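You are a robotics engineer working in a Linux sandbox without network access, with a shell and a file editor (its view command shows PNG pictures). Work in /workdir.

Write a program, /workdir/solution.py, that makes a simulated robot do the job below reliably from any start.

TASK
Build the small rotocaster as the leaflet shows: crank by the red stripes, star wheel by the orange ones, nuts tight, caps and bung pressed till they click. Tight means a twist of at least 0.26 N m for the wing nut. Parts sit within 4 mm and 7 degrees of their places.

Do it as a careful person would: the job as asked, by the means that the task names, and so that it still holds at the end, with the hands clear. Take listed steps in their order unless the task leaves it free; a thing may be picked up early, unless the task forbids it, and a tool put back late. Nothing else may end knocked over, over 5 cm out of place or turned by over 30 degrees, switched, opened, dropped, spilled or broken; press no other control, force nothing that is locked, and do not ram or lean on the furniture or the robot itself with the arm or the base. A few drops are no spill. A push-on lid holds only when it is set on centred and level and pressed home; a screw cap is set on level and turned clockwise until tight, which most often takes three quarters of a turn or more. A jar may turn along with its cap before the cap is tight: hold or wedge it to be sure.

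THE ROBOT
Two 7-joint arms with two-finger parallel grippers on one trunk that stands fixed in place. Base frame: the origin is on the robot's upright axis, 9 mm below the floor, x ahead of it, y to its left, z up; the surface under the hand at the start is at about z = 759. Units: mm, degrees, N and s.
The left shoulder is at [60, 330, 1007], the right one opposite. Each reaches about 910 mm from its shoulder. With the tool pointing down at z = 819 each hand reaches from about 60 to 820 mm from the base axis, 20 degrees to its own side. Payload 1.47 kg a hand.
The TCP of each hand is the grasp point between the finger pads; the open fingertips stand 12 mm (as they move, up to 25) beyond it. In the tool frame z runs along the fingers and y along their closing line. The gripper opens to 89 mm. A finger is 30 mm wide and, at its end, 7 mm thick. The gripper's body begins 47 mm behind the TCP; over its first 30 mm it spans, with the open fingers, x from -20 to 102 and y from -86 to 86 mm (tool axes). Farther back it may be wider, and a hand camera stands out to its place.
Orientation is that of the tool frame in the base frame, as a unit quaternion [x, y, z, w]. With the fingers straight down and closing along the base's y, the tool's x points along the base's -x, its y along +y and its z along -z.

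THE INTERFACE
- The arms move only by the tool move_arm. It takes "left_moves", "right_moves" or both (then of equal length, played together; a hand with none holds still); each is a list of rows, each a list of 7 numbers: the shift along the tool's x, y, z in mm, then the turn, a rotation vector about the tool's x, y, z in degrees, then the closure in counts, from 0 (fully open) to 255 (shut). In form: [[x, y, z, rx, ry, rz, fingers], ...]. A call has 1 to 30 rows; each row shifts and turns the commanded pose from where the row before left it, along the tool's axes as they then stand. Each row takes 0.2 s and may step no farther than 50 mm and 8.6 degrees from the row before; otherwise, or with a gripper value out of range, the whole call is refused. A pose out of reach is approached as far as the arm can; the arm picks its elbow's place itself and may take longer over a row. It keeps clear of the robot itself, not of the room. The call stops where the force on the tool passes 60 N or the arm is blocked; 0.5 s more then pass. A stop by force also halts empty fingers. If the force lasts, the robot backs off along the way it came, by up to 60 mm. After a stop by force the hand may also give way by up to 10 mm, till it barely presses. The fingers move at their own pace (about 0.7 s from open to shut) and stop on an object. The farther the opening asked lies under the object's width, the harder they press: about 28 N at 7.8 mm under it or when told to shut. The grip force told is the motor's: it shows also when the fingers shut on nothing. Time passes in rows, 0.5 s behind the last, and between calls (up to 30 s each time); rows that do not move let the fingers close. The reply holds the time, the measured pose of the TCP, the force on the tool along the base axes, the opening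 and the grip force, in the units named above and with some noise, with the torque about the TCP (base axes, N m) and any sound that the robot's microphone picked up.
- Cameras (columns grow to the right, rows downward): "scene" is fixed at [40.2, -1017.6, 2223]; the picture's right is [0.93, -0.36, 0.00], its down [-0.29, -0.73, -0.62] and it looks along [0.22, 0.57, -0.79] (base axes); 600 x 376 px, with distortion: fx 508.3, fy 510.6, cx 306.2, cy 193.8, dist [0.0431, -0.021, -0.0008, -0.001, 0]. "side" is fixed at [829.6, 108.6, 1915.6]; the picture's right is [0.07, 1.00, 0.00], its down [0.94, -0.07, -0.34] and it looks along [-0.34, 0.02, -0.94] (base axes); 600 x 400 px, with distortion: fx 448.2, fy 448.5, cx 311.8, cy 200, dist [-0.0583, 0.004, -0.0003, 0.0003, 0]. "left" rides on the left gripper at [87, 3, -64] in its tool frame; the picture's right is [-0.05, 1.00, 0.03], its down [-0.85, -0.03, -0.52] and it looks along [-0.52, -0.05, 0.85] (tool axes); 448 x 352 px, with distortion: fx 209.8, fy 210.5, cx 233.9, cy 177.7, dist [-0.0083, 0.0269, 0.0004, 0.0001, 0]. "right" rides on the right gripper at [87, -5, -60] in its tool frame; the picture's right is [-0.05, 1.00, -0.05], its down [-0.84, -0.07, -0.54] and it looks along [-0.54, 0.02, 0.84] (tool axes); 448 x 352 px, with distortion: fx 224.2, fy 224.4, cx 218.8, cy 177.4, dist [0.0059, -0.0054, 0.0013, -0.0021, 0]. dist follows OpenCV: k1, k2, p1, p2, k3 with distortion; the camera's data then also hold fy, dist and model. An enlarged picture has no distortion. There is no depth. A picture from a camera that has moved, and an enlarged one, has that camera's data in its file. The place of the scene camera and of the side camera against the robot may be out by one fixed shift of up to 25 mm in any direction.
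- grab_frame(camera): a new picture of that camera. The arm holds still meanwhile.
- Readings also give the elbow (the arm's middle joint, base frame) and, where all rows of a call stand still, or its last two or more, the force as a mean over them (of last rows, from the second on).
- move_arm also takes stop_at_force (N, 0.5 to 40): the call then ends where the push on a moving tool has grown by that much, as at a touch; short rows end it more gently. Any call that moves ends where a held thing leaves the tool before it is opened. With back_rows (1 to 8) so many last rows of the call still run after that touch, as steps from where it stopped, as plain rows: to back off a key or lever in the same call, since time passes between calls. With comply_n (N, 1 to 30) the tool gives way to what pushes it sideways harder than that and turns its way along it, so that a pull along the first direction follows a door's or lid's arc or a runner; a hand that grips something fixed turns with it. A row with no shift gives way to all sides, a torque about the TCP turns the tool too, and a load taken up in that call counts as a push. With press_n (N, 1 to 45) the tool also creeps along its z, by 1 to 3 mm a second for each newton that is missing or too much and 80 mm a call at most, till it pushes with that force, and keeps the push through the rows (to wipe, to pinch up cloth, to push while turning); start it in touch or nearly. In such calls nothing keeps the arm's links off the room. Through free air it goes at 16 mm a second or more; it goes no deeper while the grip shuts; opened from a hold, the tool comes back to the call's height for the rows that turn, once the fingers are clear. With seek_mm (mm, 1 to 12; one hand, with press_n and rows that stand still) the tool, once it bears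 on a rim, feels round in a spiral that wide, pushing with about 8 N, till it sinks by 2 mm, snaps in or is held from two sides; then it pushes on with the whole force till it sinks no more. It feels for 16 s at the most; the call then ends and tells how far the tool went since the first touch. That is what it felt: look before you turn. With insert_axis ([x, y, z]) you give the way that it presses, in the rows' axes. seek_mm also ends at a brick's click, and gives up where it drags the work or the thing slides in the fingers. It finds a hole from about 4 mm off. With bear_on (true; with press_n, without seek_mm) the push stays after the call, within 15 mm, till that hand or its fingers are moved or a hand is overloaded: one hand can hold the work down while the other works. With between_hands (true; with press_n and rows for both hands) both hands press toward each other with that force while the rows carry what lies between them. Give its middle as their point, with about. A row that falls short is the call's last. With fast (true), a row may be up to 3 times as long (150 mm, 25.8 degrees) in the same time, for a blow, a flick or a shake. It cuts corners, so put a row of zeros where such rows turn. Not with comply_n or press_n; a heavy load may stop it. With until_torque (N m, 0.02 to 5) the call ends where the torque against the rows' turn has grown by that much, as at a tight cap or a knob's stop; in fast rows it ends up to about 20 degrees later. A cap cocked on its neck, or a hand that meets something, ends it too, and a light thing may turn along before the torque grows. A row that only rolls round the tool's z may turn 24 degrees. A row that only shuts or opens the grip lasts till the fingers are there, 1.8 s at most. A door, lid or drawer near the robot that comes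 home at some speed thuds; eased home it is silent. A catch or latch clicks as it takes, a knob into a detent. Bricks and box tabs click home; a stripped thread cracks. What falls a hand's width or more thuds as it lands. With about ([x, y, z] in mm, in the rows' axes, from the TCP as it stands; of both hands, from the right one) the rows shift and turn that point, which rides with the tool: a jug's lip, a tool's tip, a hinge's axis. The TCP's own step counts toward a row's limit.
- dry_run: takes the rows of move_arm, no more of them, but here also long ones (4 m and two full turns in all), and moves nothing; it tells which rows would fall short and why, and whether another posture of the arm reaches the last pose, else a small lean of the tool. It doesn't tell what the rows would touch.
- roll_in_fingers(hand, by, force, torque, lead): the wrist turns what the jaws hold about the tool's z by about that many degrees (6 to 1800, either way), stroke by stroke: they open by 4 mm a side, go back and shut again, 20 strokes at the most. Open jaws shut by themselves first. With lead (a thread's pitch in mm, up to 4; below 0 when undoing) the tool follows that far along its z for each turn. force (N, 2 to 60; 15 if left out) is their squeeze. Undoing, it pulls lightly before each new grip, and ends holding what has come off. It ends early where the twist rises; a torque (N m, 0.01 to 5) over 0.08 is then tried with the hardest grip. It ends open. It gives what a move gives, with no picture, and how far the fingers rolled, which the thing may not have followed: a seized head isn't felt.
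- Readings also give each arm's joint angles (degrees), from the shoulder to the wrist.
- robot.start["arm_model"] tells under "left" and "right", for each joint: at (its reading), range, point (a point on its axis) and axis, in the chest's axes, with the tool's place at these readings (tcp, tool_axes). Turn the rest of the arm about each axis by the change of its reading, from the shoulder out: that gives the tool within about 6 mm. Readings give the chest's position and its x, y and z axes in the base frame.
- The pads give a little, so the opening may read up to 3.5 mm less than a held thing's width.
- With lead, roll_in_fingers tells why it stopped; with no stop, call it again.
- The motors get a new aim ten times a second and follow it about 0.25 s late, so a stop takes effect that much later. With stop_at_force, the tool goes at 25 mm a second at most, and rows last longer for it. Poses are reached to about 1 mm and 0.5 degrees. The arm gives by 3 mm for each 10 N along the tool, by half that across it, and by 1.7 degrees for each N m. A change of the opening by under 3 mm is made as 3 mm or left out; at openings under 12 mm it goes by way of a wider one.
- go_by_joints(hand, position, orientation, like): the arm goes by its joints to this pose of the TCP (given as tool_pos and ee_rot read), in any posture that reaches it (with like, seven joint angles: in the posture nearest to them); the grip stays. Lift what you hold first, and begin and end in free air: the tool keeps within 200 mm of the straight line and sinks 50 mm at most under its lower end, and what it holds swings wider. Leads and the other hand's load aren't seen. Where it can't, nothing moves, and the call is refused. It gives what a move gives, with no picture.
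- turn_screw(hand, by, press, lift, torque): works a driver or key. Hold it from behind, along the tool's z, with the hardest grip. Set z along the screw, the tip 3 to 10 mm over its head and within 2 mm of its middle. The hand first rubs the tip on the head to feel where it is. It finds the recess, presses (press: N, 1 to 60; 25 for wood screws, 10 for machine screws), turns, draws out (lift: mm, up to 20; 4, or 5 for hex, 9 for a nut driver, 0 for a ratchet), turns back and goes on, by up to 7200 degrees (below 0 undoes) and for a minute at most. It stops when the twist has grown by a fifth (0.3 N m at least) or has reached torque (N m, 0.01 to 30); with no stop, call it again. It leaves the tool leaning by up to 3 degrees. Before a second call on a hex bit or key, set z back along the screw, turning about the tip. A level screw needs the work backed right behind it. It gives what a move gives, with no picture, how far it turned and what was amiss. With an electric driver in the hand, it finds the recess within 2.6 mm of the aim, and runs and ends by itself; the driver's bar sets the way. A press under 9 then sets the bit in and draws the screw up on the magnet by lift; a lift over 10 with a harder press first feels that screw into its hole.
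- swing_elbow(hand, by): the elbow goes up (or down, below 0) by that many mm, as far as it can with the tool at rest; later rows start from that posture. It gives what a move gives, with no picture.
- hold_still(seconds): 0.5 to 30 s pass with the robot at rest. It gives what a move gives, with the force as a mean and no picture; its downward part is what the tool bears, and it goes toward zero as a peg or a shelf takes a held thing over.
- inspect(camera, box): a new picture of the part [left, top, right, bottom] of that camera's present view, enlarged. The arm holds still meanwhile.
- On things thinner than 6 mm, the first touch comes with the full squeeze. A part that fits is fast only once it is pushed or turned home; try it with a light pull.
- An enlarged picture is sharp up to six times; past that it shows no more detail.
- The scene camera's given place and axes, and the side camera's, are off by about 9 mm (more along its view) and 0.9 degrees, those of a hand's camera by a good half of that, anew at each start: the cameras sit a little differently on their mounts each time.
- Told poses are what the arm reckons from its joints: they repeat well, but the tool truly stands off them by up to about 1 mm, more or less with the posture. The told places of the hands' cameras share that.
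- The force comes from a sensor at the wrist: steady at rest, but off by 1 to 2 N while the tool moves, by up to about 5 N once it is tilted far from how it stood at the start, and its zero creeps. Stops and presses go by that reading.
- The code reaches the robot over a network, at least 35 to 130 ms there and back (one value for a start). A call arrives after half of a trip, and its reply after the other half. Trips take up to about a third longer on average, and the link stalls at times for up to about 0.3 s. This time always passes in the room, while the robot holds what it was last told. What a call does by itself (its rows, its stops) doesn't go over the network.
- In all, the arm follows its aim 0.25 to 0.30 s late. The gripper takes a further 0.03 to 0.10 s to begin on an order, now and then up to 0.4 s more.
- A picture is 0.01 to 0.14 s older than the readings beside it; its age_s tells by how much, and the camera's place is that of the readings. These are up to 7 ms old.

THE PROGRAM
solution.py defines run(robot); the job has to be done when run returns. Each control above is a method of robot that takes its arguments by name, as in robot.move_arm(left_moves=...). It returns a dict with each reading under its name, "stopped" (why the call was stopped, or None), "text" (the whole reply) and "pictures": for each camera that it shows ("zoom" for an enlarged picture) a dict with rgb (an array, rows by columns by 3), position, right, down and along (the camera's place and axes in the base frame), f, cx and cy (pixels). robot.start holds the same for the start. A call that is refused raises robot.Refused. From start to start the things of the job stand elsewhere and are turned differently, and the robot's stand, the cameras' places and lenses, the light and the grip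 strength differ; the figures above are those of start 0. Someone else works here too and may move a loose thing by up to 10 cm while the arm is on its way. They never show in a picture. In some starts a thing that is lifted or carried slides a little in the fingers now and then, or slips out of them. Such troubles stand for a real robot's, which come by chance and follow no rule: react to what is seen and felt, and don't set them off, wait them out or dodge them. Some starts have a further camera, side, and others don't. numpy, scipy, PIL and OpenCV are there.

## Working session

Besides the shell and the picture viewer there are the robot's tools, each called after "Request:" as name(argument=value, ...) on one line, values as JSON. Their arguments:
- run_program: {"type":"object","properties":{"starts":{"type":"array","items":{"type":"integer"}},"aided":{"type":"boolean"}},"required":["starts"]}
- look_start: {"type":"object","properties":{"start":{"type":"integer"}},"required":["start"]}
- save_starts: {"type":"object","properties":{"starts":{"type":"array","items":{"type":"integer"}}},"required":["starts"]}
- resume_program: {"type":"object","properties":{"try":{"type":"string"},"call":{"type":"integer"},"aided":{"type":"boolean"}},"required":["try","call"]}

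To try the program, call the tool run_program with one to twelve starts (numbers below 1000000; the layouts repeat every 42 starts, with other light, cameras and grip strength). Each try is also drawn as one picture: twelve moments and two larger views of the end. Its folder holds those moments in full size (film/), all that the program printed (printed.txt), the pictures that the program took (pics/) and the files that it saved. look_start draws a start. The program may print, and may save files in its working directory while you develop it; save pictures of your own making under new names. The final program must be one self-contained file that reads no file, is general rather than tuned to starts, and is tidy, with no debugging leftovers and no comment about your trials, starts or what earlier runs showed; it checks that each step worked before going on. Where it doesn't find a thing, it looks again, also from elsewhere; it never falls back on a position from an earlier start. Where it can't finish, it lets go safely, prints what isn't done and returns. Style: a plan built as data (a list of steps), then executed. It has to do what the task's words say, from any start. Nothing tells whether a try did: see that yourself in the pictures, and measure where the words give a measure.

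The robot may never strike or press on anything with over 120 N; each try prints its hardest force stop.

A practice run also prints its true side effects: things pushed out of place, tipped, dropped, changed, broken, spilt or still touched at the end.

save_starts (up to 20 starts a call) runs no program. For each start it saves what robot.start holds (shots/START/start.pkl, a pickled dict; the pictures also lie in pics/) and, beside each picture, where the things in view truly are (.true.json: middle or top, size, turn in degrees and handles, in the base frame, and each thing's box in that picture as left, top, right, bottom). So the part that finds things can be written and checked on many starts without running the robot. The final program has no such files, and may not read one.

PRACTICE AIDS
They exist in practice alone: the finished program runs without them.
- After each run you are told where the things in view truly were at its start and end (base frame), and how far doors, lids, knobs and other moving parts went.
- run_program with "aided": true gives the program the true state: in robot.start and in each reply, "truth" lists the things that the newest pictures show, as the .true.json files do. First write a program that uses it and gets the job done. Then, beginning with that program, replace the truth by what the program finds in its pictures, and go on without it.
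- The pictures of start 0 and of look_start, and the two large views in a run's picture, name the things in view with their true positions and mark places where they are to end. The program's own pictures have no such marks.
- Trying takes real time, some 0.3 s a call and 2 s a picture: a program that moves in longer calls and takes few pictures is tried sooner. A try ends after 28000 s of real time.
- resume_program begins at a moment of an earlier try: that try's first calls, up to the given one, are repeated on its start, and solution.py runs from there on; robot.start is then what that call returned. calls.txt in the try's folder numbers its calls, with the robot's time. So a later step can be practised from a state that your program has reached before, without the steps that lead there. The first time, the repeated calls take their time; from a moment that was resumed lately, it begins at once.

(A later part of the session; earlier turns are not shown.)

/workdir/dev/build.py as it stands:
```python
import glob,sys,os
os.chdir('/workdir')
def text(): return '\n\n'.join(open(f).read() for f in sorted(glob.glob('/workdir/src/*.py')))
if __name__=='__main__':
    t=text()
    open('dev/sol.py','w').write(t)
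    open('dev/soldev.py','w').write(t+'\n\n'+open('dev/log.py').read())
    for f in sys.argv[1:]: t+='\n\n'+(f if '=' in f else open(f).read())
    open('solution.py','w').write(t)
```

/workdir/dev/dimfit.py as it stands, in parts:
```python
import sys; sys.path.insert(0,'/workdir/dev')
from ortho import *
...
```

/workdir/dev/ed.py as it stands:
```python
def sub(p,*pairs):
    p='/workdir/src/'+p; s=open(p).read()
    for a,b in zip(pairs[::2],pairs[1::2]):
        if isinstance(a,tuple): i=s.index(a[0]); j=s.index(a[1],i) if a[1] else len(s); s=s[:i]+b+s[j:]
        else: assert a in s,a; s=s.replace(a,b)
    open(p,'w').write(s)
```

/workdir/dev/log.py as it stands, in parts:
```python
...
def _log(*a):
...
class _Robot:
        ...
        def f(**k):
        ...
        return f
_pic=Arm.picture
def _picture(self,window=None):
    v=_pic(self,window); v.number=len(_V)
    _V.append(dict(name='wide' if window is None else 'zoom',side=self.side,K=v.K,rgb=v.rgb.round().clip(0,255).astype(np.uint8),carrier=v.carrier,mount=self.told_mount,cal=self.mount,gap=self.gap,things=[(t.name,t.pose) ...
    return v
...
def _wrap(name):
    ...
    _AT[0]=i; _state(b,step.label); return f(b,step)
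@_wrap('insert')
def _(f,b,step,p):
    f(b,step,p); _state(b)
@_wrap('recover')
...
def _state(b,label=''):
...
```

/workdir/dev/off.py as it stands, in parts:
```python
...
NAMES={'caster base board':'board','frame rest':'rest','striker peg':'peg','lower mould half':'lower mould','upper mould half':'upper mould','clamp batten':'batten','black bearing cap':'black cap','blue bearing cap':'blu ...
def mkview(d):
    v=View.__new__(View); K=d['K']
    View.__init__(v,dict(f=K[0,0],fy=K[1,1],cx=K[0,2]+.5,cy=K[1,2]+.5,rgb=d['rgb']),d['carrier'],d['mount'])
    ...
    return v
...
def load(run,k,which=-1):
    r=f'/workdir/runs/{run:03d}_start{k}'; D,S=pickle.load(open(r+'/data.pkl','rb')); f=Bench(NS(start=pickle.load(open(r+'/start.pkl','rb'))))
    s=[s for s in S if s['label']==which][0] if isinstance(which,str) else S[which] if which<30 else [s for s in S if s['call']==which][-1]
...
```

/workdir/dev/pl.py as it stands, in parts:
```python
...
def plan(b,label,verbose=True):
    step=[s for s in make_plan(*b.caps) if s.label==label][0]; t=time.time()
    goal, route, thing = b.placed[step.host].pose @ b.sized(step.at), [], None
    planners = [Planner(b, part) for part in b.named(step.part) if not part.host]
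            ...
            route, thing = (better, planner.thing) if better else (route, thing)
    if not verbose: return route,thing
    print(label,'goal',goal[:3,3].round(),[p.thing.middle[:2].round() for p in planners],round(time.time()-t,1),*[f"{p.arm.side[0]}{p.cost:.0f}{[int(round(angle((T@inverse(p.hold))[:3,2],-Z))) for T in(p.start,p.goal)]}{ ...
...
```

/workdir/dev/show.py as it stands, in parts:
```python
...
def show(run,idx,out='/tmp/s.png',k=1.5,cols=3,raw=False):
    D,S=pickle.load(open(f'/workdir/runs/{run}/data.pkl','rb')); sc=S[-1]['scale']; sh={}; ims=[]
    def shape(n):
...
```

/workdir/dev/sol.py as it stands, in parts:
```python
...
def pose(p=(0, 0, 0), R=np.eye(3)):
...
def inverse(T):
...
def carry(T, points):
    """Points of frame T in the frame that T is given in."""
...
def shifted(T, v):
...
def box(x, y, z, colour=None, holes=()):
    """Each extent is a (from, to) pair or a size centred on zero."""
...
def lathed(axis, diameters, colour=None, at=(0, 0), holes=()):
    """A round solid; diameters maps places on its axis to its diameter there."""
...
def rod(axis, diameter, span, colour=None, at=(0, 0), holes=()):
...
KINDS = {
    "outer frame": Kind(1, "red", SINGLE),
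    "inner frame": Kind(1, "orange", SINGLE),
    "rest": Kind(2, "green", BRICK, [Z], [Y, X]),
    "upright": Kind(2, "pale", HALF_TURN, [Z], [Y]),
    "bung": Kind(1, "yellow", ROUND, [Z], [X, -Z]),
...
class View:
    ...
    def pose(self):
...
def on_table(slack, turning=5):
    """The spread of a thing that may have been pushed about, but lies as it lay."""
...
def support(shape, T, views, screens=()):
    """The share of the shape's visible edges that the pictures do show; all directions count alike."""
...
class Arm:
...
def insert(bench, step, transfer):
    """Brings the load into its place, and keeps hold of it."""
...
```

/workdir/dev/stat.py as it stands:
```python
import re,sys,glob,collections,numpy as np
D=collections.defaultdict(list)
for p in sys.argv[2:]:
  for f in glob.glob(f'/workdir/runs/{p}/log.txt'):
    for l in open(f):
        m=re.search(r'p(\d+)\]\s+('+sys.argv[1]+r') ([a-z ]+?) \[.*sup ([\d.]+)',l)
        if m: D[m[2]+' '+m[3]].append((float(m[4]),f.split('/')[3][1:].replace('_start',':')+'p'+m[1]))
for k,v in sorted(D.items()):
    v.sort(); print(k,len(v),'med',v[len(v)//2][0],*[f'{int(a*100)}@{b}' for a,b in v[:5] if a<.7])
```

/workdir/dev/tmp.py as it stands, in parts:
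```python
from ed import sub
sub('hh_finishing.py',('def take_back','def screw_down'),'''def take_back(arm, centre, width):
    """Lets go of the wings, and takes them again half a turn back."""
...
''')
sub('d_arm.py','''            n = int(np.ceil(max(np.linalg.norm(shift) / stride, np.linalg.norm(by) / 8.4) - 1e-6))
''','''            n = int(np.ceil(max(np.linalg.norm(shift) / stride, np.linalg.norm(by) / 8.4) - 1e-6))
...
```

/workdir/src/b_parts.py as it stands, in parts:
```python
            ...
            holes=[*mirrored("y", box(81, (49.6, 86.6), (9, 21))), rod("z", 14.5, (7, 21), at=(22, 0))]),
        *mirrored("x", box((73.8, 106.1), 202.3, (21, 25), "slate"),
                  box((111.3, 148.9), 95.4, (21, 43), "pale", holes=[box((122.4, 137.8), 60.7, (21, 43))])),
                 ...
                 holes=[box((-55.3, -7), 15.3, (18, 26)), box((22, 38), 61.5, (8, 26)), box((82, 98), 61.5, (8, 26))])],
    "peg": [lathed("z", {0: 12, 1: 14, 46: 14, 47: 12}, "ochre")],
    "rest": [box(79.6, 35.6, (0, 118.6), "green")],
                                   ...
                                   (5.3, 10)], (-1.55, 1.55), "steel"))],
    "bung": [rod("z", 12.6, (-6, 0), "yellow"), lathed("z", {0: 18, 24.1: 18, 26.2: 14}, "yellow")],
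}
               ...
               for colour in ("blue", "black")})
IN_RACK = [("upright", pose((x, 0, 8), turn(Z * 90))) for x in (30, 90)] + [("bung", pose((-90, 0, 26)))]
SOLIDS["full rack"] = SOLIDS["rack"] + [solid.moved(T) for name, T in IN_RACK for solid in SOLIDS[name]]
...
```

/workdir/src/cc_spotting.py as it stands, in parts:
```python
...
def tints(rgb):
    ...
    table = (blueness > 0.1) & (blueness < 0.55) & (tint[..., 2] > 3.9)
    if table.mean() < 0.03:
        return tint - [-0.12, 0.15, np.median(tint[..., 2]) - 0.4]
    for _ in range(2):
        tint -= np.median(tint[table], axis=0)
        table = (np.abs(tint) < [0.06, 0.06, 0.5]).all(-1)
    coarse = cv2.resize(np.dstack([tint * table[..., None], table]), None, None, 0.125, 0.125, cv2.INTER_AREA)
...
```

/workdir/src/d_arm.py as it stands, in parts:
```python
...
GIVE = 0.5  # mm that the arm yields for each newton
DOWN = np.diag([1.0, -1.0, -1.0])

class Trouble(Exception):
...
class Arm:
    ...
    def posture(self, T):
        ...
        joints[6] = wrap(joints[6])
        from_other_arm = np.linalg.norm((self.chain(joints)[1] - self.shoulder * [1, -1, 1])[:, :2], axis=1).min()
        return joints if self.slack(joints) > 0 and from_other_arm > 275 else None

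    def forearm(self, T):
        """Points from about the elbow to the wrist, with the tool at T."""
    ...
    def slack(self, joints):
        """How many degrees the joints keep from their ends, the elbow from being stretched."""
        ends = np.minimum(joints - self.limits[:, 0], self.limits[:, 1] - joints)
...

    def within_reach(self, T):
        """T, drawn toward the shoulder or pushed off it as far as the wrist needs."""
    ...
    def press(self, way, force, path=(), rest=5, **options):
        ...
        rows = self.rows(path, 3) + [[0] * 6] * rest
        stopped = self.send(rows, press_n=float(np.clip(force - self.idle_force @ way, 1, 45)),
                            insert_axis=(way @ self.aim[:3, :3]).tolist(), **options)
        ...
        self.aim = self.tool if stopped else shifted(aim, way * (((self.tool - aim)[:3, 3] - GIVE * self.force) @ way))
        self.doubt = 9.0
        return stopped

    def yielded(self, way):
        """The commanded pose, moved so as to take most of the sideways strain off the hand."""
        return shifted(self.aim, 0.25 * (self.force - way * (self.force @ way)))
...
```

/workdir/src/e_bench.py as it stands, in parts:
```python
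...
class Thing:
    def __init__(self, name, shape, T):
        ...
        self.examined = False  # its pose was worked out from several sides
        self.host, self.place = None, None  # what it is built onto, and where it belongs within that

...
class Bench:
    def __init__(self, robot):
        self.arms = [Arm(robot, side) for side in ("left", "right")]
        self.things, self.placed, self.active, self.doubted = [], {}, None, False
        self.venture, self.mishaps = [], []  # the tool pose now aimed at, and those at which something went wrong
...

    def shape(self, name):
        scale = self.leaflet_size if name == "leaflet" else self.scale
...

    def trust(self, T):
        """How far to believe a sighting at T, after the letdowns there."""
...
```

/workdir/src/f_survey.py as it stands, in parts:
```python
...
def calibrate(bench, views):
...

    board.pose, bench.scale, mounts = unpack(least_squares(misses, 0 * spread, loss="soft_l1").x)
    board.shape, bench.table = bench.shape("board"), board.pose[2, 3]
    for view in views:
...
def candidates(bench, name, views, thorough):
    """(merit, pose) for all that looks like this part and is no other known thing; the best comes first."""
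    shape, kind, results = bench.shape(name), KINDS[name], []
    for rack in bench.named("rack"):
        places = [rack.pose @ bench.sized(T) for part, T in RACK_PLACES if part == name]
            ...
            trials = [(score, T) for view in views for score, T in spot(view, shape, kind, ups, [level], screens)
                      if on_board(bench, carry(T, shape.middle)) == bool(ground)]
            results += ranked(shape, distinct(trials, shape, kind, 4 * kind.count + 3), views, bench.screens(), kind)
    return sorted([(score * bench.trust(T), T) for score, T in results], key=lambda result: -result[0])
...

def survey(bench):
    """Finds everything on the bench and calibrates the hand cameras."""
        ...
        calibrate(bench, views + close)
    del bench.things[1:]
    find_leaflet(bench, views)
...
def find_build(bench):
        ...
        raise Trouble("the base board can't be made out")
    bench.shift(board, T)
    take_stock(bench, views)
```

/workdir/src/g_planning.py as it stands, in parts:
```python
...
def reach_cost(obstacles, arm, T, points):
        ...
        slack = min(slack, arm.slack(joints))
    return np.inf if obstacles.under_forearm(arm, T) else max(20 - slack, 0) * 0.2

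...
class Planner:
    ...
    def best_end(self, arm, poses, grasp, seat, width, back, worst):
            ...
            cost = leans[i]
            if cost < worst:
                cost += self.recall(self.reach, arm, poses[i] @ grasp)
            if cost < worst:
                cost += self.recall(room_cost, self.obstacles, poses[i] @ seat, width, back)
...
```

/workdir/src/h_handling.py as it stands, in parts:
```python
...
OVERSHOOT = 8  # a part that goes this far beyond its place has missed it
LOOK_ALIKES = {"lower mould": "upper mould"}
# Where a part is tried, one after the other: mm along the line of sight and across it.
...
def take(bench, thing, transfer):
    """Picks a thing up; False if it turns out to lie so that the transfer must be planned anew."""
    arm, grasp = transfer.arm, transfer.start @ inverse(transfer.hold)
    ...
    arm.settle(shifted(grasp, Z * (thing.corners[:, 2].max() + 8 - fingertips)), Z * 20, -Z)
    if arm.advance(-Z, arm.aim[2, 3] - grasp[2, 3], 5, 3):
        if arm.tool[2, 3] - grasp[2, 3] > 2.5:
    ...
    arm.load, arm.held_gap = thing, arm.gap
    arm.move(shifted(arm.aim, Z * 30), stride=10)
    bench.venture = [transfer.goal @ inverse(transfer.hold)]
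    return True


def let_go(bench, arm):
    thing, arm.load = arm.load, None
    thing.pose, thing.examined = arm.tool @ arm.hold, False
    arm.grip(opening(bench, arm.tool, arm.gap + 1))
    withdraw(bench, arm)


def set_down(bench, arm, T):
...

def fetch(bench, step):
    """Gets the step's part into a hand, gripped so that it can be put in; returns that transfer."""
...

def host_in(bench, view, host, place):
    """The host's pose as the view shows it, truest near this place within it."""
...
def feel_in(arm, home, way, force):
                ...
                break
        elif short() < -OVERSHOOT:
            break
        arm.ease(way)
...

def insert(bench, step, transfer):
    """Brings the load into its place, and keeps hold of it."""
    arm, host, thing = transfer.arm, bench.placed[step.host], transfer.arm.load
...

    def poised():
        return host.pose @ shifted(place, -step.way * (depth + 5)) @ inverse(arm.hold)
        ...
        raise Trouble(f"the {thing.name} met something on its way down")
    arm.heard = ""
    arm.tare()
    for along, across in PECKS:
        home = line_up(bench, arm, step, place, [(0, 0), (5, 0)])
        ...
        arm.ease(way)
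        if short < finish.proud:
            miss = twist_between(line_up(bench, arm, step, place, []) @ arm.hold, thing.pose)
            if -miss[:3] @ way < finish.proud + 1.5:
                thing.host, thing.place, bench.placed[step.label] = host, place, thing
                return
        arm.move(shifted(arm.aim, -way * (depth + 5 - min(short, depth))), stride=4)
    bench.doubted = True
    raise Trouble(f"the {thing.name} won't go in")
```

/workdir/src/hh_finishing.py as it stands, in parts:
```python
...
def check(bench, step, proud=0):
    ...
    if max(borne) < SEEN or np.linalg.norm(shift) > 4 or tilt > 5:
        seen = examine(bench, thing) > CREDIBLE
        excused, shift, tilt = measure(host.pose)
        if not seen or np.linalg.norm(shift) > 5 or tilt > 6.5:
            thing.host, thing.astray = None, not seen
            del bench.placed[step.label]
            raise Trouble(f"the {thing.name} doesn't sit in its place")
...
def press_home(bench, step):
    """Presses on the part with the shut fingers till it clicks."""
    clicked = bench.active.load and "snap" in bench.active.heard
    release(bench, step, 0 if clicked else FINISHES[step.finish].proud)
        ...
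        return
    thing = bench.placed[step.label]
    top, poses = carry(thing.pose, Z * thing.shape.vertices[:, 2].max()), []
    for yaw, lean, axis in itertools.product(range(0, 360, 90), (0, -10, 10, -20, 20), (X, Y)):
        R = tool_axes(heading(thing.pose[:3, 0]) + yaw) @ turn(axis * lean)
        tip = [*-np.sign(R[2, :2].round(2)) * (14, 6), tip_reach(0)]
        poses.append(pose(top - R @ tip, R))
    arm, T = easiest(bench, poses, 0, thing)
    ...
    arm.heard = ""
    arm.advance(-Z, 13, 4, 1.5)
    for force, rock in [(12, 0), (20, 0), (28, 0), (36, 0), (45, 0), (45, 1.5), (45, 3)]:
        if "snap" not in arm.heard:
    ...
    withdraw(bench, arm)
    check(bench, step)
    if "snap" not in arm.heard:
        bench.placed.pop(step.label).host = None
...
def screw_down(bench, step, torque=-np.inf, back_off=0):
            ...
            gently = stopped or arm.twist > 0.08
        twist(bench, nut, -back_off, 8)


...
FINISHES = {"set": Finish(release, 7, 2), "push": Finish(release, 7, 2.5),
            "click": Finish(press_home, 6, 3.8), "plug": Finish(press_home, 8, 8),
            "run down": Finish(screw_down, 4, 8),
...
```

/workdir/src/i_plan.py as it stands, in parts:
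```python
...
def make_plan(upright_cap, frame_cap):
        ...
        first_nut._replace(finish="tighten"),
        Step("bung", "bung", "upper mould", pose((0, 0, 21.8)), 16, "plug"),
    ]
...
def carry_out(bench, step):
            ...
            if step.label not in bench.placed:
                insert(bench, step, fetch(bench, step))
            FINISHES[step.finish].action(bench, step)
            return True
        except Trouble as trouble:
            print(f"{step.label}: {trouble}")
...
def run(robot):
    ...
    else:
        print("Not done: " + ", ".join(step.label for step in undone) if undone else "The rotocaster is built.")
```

```bash
cd /workdir/dev; cat > /tmp/e.py <<'EOF'
import sys; sys.path.insert(0,'/workdir/dev')
from ed import sub
sub('b_parts.py',"box((73.8, 106.1), 202.3","box((74.4, 106.7), 202.3",
'''"peg": [lathed("z", {0: 12, 1: 14, 46: 14, 47: 12}, "ochre")]''','''"peg": [lathed("z", {0: 12, 1: 14.1, 46.2: 14.1, 47.2: 12.1}, "ochre")]''',
'''[rod("z", 12.6, (-6, 0), "yellow"), lathed("z", {0: 18, 24.1: 18, 26.2: 14}, "yellow")]''','''[rod("z", 12.6, (-11.5, 0), "yellow"), lathed("z", {0: 18, 24.1: 18, 26.2: 14}, "yellow")]''',
'pose((-90, 0, 26))','pose((-90, 0, 28))')
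sub('i_plan.py','pose((0, 0, 21.8)), 16, "plug")','pose((0, 0, 23.8)), 14, "plug")')
EOF
python3 /tmp/e.py; cd ..; python3 dev/build.py dev/log.py "_LIMIT=12000"; cd dev; python3 resid.py board upright | head -3; echo;  python3 resid.py board rest | tail -3; echo; python3 resid.py "upper mould" bung; cat dimfit.py
```

```text
[40.5, 68.1, 21.0] y 5 0.05 0.19
[74.5, 0.0, 24.9] y 6 0.03 0.07
[74.6, 0.0, 24.8] y 12 0.07 0.07

[0.0, 109.7, 20.9] x 6 0.02 0.03
[40.5, 68.1, 21.0] y 15 0.0 0.18
[106.5, 0.0, 24.8] y 4 0.27 0.29

[0.0, 26.7, 21.6] x 9 0.09 0.06
[0.0, 26.8, 21.7] x 6 0.09 0.14
import sys; sys.path.insert(0,'/workdir/dev')
from ortho import *
from types import SimpleNamespace as NS
def load(run):
    st,sh=pickle.load(open(f'/workdir/runs/{run}/shots.pkl','rb'))
    told={h:inverse(pose(st[h+'_tool_pos'],Rotation.from_quat(st[h+'_ee_rot']).as_matrix()))@camera_pose(st['pictures'][h]) for h in('left','right')}
    V=[]
    for s in sh:
        v=View(s['pic'],camera_pose(s['pic'])@inverse(told[s['hand']]),told[s['hand']]); v.hand=s['hand']; v.name=s['name']; V.append(v)
    return V,told
def ends(solids):
    e=[x[:2] for s in solids for x in s.edges()]
    return np.array(e)
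def dimfit(model,d,free,V,T,s,posefree=(0,1,5),mounts=False,sfree=False,reaches=(12,8,6,4,3,3,2,2),viewfree=0,screens=lambda v:(),sig=3,pp=False):
    d=dict(d); free=free.split() if isinstance(free,str) else free; d0=dict(d)
    hands=sorted({v.hand for v in V}) if mounts else []
    c0=[v.carrier.copy() for v in V]; voff=np.zeros((len(V),3))
    for reach in reaches:
        sh=Shape(model(NS(**d)),s); M=[]
        for v in V:
            i,px,n,o=visible_edges(v,sh,T,screens(v)); off,c=find_edges(v,px,n,reach); k=c>3
            M.append((i[k],(px+n*off[:,None])[k],n[k],np.minimum(c[k]/15,1)))
        nf=len(free); N=nf+len(posefree)+1+6*len(hands)+(3*len(V) if viewfree else 0)
        E0=ends(model(NS(**d)))
        def unpack(x):
            dd=dict(d)
            for k,xx in zip(free,x): dd[k]+=xx
            tw=np.zeros(6); tw[list(posefree)]=x[nf:nf+len(posefree)]; o=nf+len(posefree)
            return dd,nudged(T,tw),s*(1+x[o]*.01*sfree),{h:x[o+1+6*j:o+7+6*j] for j,h in enumerate(hands)},(x[-3*len(V):].reshape(-1,3) if viewfree else 0*voff)
        def res(x):
            dd,TT,ss,mm,vo=unpack(x); E=(ends(model(NS(**dd))) if np.any(x[:nf]) else E0)[sh.index]
            P=carry(TT,ss*(E[:,0]+sh.share[:,None]*(E[:,1]-E[:,0])))
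            return np.concatenate([((v.project(P[i],shifted(v.carrier,o)@nudged(v.mount,mm.get(v.hand,np.zeros(6))))-t)*n).sum(1) for v,o,(i,t,n,w) in zip(V,vo,M)])
        r=res(np.zeros(N)); J=np.array([(res(np.eye(N)[j]*1e-4)-r)/1e-4 for j in range(N)]).T
        w0=np.concatenate([m[3] for m in M]); x=np.zeros(N)
        pri=np.full(N,1e-3); pri[:nf]=1/sig**2; x0=np.zeros(N); x0[:nf]=[d0[k]-d[k] for k in free]
        if viewfree: pri[-3*len(V):]=4/viewfree**2; x0[-3*len(V):]=-voff.ravel()
        for it in range(8):
            w=w0/(1+((r+J@x)/max(.5,reach/(2+it)))**2)**2
            H=J.T@(J*w[:,None])+np.diag(pri); x=np.linalg.solve(H,-J.T@(w*r)+pri*x0)
        d,T,s,mm,vo=unpack(x); voff+=vo
        for v,o in zip(V,vo): v.mount=nudged(v.mount,mm.get(v.hand,np.zeros(6))); v.carrier=shifted(v.carrier,o)
    sd=np.sqrt(np.diag(np.linalg.inv(H)))
    print('med res',np.median(np.abs(r+J@x)).round(2),'n',len(r),'s',round(s,4),'T',T[:3,3],rotvec(T))
    print(', '.join(f'{k}={d[k]:.2f}'+('?' if e>.4 else '') for k,e in zip(free,sd)))
    if viewfree: print('view offs rms',voff.std(0),np.abs(voff).max())
    return d,T,s
def overlay(v,sh,T,screens=(),k=1):
    im=cv2.resize(v.rgb.clip(0,255).astype(np.uint8)[...,::-1],None,fx=k,fy=k,interpolation=cv2.INTER_CUBIC)
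    i,px,n,o=visible_edges(v,sh,T,screens)
    for p,oo in zip((px+.5)*k-.5,o): im[int(round(p[1])),int(round(p[0]))]=(0,255,0) if oo else (255,255,0)
    return im[::-1,::-1].copy()
```

```bash
cd /workdir/dev; cat > /tmp/e.py <<'EOF'
import sys; sys.path.insert(0,'/workdir/dev')
from ed import sub
sub('cc_spotting.py','''    if table.mean() < 0.03:
        return tint - [-0.12, 0.15, np.median(tint[..., 2]) - 0.4]
    for _ in range(2):
        tint -= np.median(tint[table], axis=0)
''','''    usual = tint - [-0.12, 0.15, np.median(tint[..., 2]) - 0.4]
    for _ in range(2):
        if table.mean() < 0.02:
            return usual
        tint -= np.median(tint[table], axis=0)
''')
sub('d_arm.py',
('''        from_other_arm = np''','''    def forearm'''),'''        return joints if self.slack(joints) > 0 else None

''',
('''        """How many degrees the joints keep''','''    def within_reach'''),'''        """About how many degrees the joints keep from their ends, from being stretched, and from the other arm."""
        ends = np.minimum(joints - self.limits[:, 0], self.limits[:, 1] - joints)
        from_other_arm = np.linalg.norm((self.chain(joints)[1] - self.shoulder * [1, -1, 1])[:, :2], axis=1).min()
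        return min(ends.min() - 4, ends[6] - 12, joints[3] - 40, 140 - joints[5], (from_other_arm - 270) / 3)

''',
'''        self.doubt = 9.0
        return stopped
''','''        self.doubt = 9.0
        if force > MOST_PRESS and not stopped:
            self.move(shifted(self.aim, way * (force - MOST_PRESS) * 0.3), stride=0.5)
        return stopped
''',
"np.clip(force - self.idle_force @ way, 1, 45)","np.clip(force - self.idle_force @ way, 1, MOST_PRESS)",
"DOWN = np.diag","MOST_PRESS = 45  # N; a harder push has to be made by going deeper\nDOWN = np.diag")
sub('e_bench.py',
'''        self.host, self.place = None, None ''','''        self.fast = False  # it was heard or felt to be fast in its place
        self.host, self.place = None, None ''',
('''        self.things, self.placed, self.active, self.doubted''','''    def shape('''),'''        self.active, self.doubted, self.shapes = None, False, {}
        self.venture, self.mishaps = [], []  # the tool pose now aimed at, and those at which something went wrong
        self.letdowns = []  # the points at which a part seemed to lie, but didn't
        self.forget()

    def forget(self):
        """Drops all that was learnt from pictures."""
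        self.things, self.placed, self.scale, self.leaflet_size = [], {}, 1.0, 1.0
        self.table, self.bare = USUAL_TABLE, np.zeros(CELLS, np.float32)
        for arm in self.arms:
            arm.mount = arm.told_mount

''',
'''    def trust(self, T):''','''    def table_outline(self):
        bare = cv2.erode(np.uint8(self.bare > 0.5), np.ones((3, 3))) > 0
        return cv2.convexHull(np.float32(cell_points(0)[bare][:, :2]))

    def trust(self, T):''')
sub('f_survey.py',
'''    board.pose, bench.scale, mounts = unpack(least_squares(misses, 0 * spread, loss="soft_l1").x)
''','''    rough = least_squares(misses, 0 * spread, loss="soft_l1").x
    board.pose, bench.scale, mounts = unpack(least_squares(misses, rough, loss="cauchy", f_scale=2).x)
''',
'''    shape, kind, results = bench.shape(name), KINDS[name], []
''','''    shape, kind, outline, results = bench.shape(name), KINDS[name], bench.table_outline(), []
''',
'''                      if on_board(bench, carry(T, shape.middle)) == bool(ground)]''','''                      if on_board(bench, carry(T, shape.middle)) == bool(ground)
                      and cv2.pointPolygonTest(outline, carry(T, shape.middle)[:2].tolist(), False) > 0]''',
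('''def survey(bench):''','''    del bench.things[1:]'''),'''def take_bearings(bench):
    """Calibrates the hand cameras on the board; returns the views of the whole bench, or None if they don't agree."""
    bench.forget()
    views = look_over(bench, FIRST_LOOK)
    if not find_board(bench, views):
        views += look_over(bench, SECOND_LOOK)
        if not find_board(bench, views):
            return None
    find_leaflet(bench, views)
    find_parts(bench, views, TALL_PARTS)
    board = bench.placed["board"]
    close = [view for arm in sorted(bench.arms, key=lambda arm: arm is not bench.active)
             for view in close_ups(bench, arm, board.corners, CALIBRATION_LOOKS, 170, 1.0)]
    for _ in range(2):
        calibrate(bench, views + close)
    return views if support(board.shape, board.pose, close, bench.screens(board)) > 0.7 else None


def survey(bench):
    """Finds everything on the bench."""
    for arm in bench.arms:
        arm.move(shifted(arm.aim, Z * max(1080 - arm.aim[2, 3], 1)))
        arm.rejoin(arm.parking)
    views = take_bearings(bench) or take_bearings(bench) or take_bearings(bench)
    if not views:
        raise Trouble("the base board can't be made out")
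''',
'''    bench.shift(board, T)
    take_stock''','''    bench.shift(board, T)
    board.examined = True
    take_stock''')
sub('g_planning.py',
"else max(20 - slack, 0) * 0.2","else 0.2 * max(20 - slack, 0) + 3 * max(5 - slack, 0)",
'''            if cost < worst:
                cost += self.recall(self.reach, arm, poses[i] @ grasp)
''','''            if cost < worst:
                cost += max(self.recall(self.reach, arm, shifted(poses[i] @ grasp, back * k)) for k in (0, 1))
''')
sub('h_handling.py',
'''    """Picks a thing up; False''','''    """Grips a thing; False''',
'''    if arm.advance(-Z, arm.aim[2, 3] - grasp[2, 3], 5, 3):''','''    arm.tare()
    if arm.advance(-Z, arm.aim[2, 3] - grasp[2, 3], 5, 3):''',
'''    arm.move(shifted(arm.aim, Z * 30), stride=10)
    bench.venture = [transfer.goal @ inverse(transfer.hold)]
    return True
''','''    bench.venture = [transfer.goal @ inverse(transfer.hold)]
    return True


def draw_out(arm, way, depth):
    """Draws the load back out of its place, unless a light pull shows that it is fast there."""
    start = arm.aim
    arm.move(shifted(start, -4 * way), stride=2)
    arm.load.fast = arm.force @ way > LIGHT_PULL
    arm.move(start if arm.load.fast else shifted(start, -way * (depth + 5)), stride=4)
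''',
'''LOOK_ALIKES =''','''LIGHT_PULL = 1.5  # N
LOOK_ALIKES =''',
('''def fetch(''','''def host_in'''),'''def best_route(bench, step, parts, goal):
    """That one of the parts which is easiest to bring to the goal, and the transfers that do it."""
    planners, route, thing = [Planner(bench, part) for part in parts], [], None
    for legs, good_enough in ((1, 0), (2, 30), (3, 1000)):
        for planner in planners if route_cost(route) > good_enough else ():
            better = planner.route([goal], arrival_for(bench, step), legs, route_cost(route))
            route, thing = (better, planner.thing) if better else (route, thing)
    if not route:
        for part in parts:
            part.astray = True
        raise Trouble(f"no {step.part} lies so that it can be taken")
    return thing, route


def fetch(bench, step):
    """Gets the step's part into a hand, gripped so that it can be put in; returns that transfer."""
    host = bench.placed[step.host]
    goal = host.pose @ bench.sized(step.at)
    for _ in range(8):
        loose = [part for part in bench.named(step.part) if not part.host]
        misfits = [part for part in loose if part.place is not None and np.linalg.norm((part.pose - goal)[:3, 3]) < 25]
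        thing, route = best_route(bench, step, misfits or loose, goal)
        arm = route[0].arm
        if take(bench, thing, route[0]):
            if misfits and step.finish != "set":
                draw_out(arm, host.pose[:3, :3] @ step.way, step.depth)
            if not thing.fast:
                arm.move(shifted(arm.aim, Z * 30), stride=10)
            if thing.fast or len(route) == 1:
                return route[0]
            set_down(bench, arm, route[0].goal)
    raise Trouble(f"no good grip on the {step.part} was found")


def find_host(bench, arm, host):
    """Finds just where the host stands; a poor sighting will do only if the whole build was looked at lately."""
    board = bench.placed["board"]
    T, score = sight(bench, arm, host, on_table(3, 1), 8)
    least, board.examined = SEEN * (0.8 if board.examined else 1.15), False
    if score < least:
        bench.doubted = True
        raise Trouble(f"the {host.name} isn't where it was")
    bench.shift(host, T)


''',
'''                break
        elif short() < -OVERSHOOT:''','''                break
            before = short()
        elif short() < -OVERSHOOT:''',
'''def insert(bench, step, transfer):
    """Brings the load into its place, and keeps hold of it."""''','''def insert(bench, step, transfer):
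    """Brings the load into its place, and keeps hold of it; returns that place, within the host."""''',
'''    def poised():''','''    proud = max(finish.proud, min(depth / 4, 3.5))

    def poised():''',
"FINISHES[step.finish]\n\n    proud","FINISHES[step.finish]\n    proud",
"if short < finish.proud:","if short < proud:",
'''            if -miss[:3] @ way < finish.proud + 1.5:
                thing.host, thing.place, bench.placed[step.label] = host, place, thing
                return
''','''            if -miss[:3] @ way < proud + 1.5:
                return place
''',
'''    raise Trouble(f"the {thing.name} won't go in")
''','''    raise Trouble(f"the {thing.name} won't go in")


def put_in(bench, step):
    transfer = fetch(bench, step)
    thing = transfer.arm.load
    if not thing.fast:
        thing.place = insert(bench, step, transfer)
    thing.host, bench.placed[step.label] = bench.placed[step.host], thing
''')
sub('hh_finishing.py',
'''        seen = examine(bench, thing) > CREDIBLE
''','''        if thing.fast:
            thing.pose = starts[0]
            return
        seen = examine(bench, thing) > CREDIBLE
''',
'''            thing.host, thing.astray = None, not seen
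''','''            thing.host, thing.astray, bench.doubted = None, not seen, True
''',
('''    clicked = bench.active.load and''','''    top, poses ='''),'''    thing = bench.placed[step.label]
    thing.fast |= any("snap" in arm.heard for arm in bench.arms)
    release(bench, step, 0 if thing.fast else FINISHES[step.finish].proud)
    if thing.fast:
        return
''',
'''    arm.heard = ""
    arm.advance(-Z, 13''','''    arm.advance(-Z, 13''',
"(45, 1.5), (45, 3)]","(45, 1.5), (45, 3), (53, 0)]",
'''    check(bench, step)
    if "snap" not in arm.heard:''','''    thing.fast = "snap" in arm.heard
    check(bench, step)
    if not thing.fast:''',
'''        twist(bench, nut, -back_off, 8)
''','''        nut.fast |= torque > TIGHT
        twist(bench, nut, -back_off, 8)
''',
'''"plug": Finish(press_home, 8, 8)''','''"plug": Finish(press_home, 8, 7)''')
sub('h_handling.py','''    arm.heard = ""
    arm.tare()
    for along''','''    for hand in bench.arms:
        hand.heard = ""
    arm.tare()
    for along''')
sub('i_plan.py',"insert(bench, step, fetch(bench, step))","put_in(bench, step)",
'''", ".join(step.label for step in undone)''','''", ".join(dict.fromkeys(step.label for step in undone))''')
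EOF
python3 /tmp/e.py; python3 - <<'EOF'
s=open('/workdir/dev/log.py').read()
s=s.replace('''@_wrap('insert')
def _(f,b,step,p):
    f(b,step,p); _state(b)''','''@_wrap('put_in')
def _(f,b,step):
    f(b,step); _state(b)
@_wrap('draw_out')
def _(f,arm,*a):
    f(arm,*a); _log('  DRAW fast',arm.load.fast)
@_wrap('take_bearings')
def _(f,b):
    r=f(b); _log('  BEARINGS',bool(r)); return r''')
open('/workdir/dev/log.py','w').write(s)
s=open('/workdir/dev/pl.py').read()
i=s.index('    goal, route, thing'); j=s.index('    if not verbose')
s=s[:i]+'''    goal=b.placed[step.host].pose @ b.sized(step.at); parts=[p for p in b.named(step.part) if not p.host]; planners=[Planner(b,p) for p in parts]
    try: thing,route=best_route(b,step,parts,goal)
    except Trouble:
        thing,route=None,[]
        for p in parts: p.astray=False
'''+s[j:]
open('/workdir/dev/pl.py','w').write(s)
EOF
cd ..; python3 dev/build.py dev/log.py "_LIMIT=12000"; cd dev; python3 stat.py sight '02[56]*' | cut -c1-150; (python3 plan_all.py 26:6 26:7 26:8 26:9 26:10 25:2 25:5 24:1 > /tmp/a.txt &  python3 plan_all.py 11 12 13 14 15 16 17 18 19 > /tmp/b.txt; wait; cat /tmp/a.txt /tmp/b.txt | sed -E 's/bl[au]:[rl][^ ]* ?//g')
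```

```text
sight batten 8 med 0.94
sight black cap 53 med 0.85 7@26:8p99 25@26:10p73 38@26:8p95 47@26:6p140 52@26:8p119
sight blue cap 30 med 0.89 65@26:7p94 67@25:3p101
sight board 62 med 0.84 42@26:3p29 60@26:3p60 66@26:3p75
sight bung 7 med 0.87
sight crank 23 med 0.73 53@26:3p216 65@26:3p207 65@26:3p208 66@26:6p175 67@26:3p206
sight inner frame 80 med 0.76 51@26:3p105 56@26:3p101 63@26:10p186 66@25:2p124 66@25:5p118
sight lower mould 19 med 0.93 0@26:6p191 0@26:9p158 0@26:9p159
sight outer frame 60 med 0.8 36@26:3p211 39@26:3p221 40@26:3p191 44@26:3p112 46@26:3p123
sight peg 11 med 0.83
sight rest 21 med 0.87 67@25:6p40
sight star wheel 10 med 0.86 66@25:2p115
sight upper mould 15 med 0.95
sight upright 45 med 0.78 59@25:2p83 61@26:6p109 61@26:6p81 62@26:10p113 64@26:6p85
sight wing nut 23 med 0.86 11@26:9p178 38@25:3p160 38@25:3p174 40@25:3p144 48@25:3p167
26:6 36 win:r7(23,22)>r1[1s]
26:7 30 cra:r1>l5(15,15)[2s] win:r0>l1[0s] win:r3(8,8)>l1[0s]
26:8 19 
26:9 21 bat:r10(15,15)[1s]
26:10 31 upr:r28(52,52)[3s] 
25:2 16 cra:r4(8,8)>l1[2s] sta:r28(52,38)[1s]
25:5 15 cra:r10(23,22)[1s]
24:1 21 
11 25 sta:r3(8,8)>l3[9s]
12 15 out:l1(8,8)>l1[4s] 
13 38 cra:r1>l0[2s] sta:r11(38,38)[6s]
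14 13 
15 15 
16 10 
17 17 
18 12 
19 13 
```

```bash
cd /workdir; python3 - <<'EOF'
s=open('/workdir/dev/log.py').read()
s=s.replace("rgb=v.rgb.round().clip(0,255).astype(np.uint8),","rgb=_keep(v.rgb),")
s=s.replace("_pic=Arm.picture\n",'''def _keep(rgb):
    with open('rgb.bin','ab') as f:
        data=cv2.imencode('.png',rgb.round().clip(0,255).astype(np.uint8))[1].tobytes(); at=f.tell(); f.write(data); return at,len(data)
_pic=Arm.picture
''')
open('/workdir/dev/log.py','w').write(s)
s=open('/workdir/dev/off.py').read()
s=s.replace("def mkview(d):\n",'''def data(r):
    D,S=pickle.load(open(r+'/data.pkl','rb'))
    for d in D: d['dir']=r
    return D,S
def mkview(d):
    if isinstance(d['rgb'],tuple):
        f=open(d['dir']+'/rgb.bin','rb'); f.seek(d['rgb'][0]); d['rgb']=cv2.imdecode(np.frombuffer(f.read(d['rgb'][1]),np.uint8),1)
''').replace("D,S=pickle.load(open(r+'/data.pkl','rb')); f=","D,S=data(r); f=")
open('/workdir/dev/off.py','w').write(s)
s=open('/workdir/dev/show.py').read()
s=s.replace("pickle.load(open(f'/workdir/runs/{run}/data.pkl','rb'))","data(f'/workdir/runs/{run}')")
open('/workdir/dev/show.py','w').write(s)
EOF
python3 dev/build.py dev/log.py "_LIMIT=12000"; ls STOP 2>/dev/null; cd dev; python3 sv.py 26:7 25:5
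```

```text
26:7 14 [] uppe[74]63 wing[62,52]21 [ 532. -307.] [ 295. -272.] [430. 586.]
25:5 15 ['star wheel'] star[]32 uppe[70]70 wing[63,61]34 [ 639. -313.] [ 601. -222.] [201. 249.]
```

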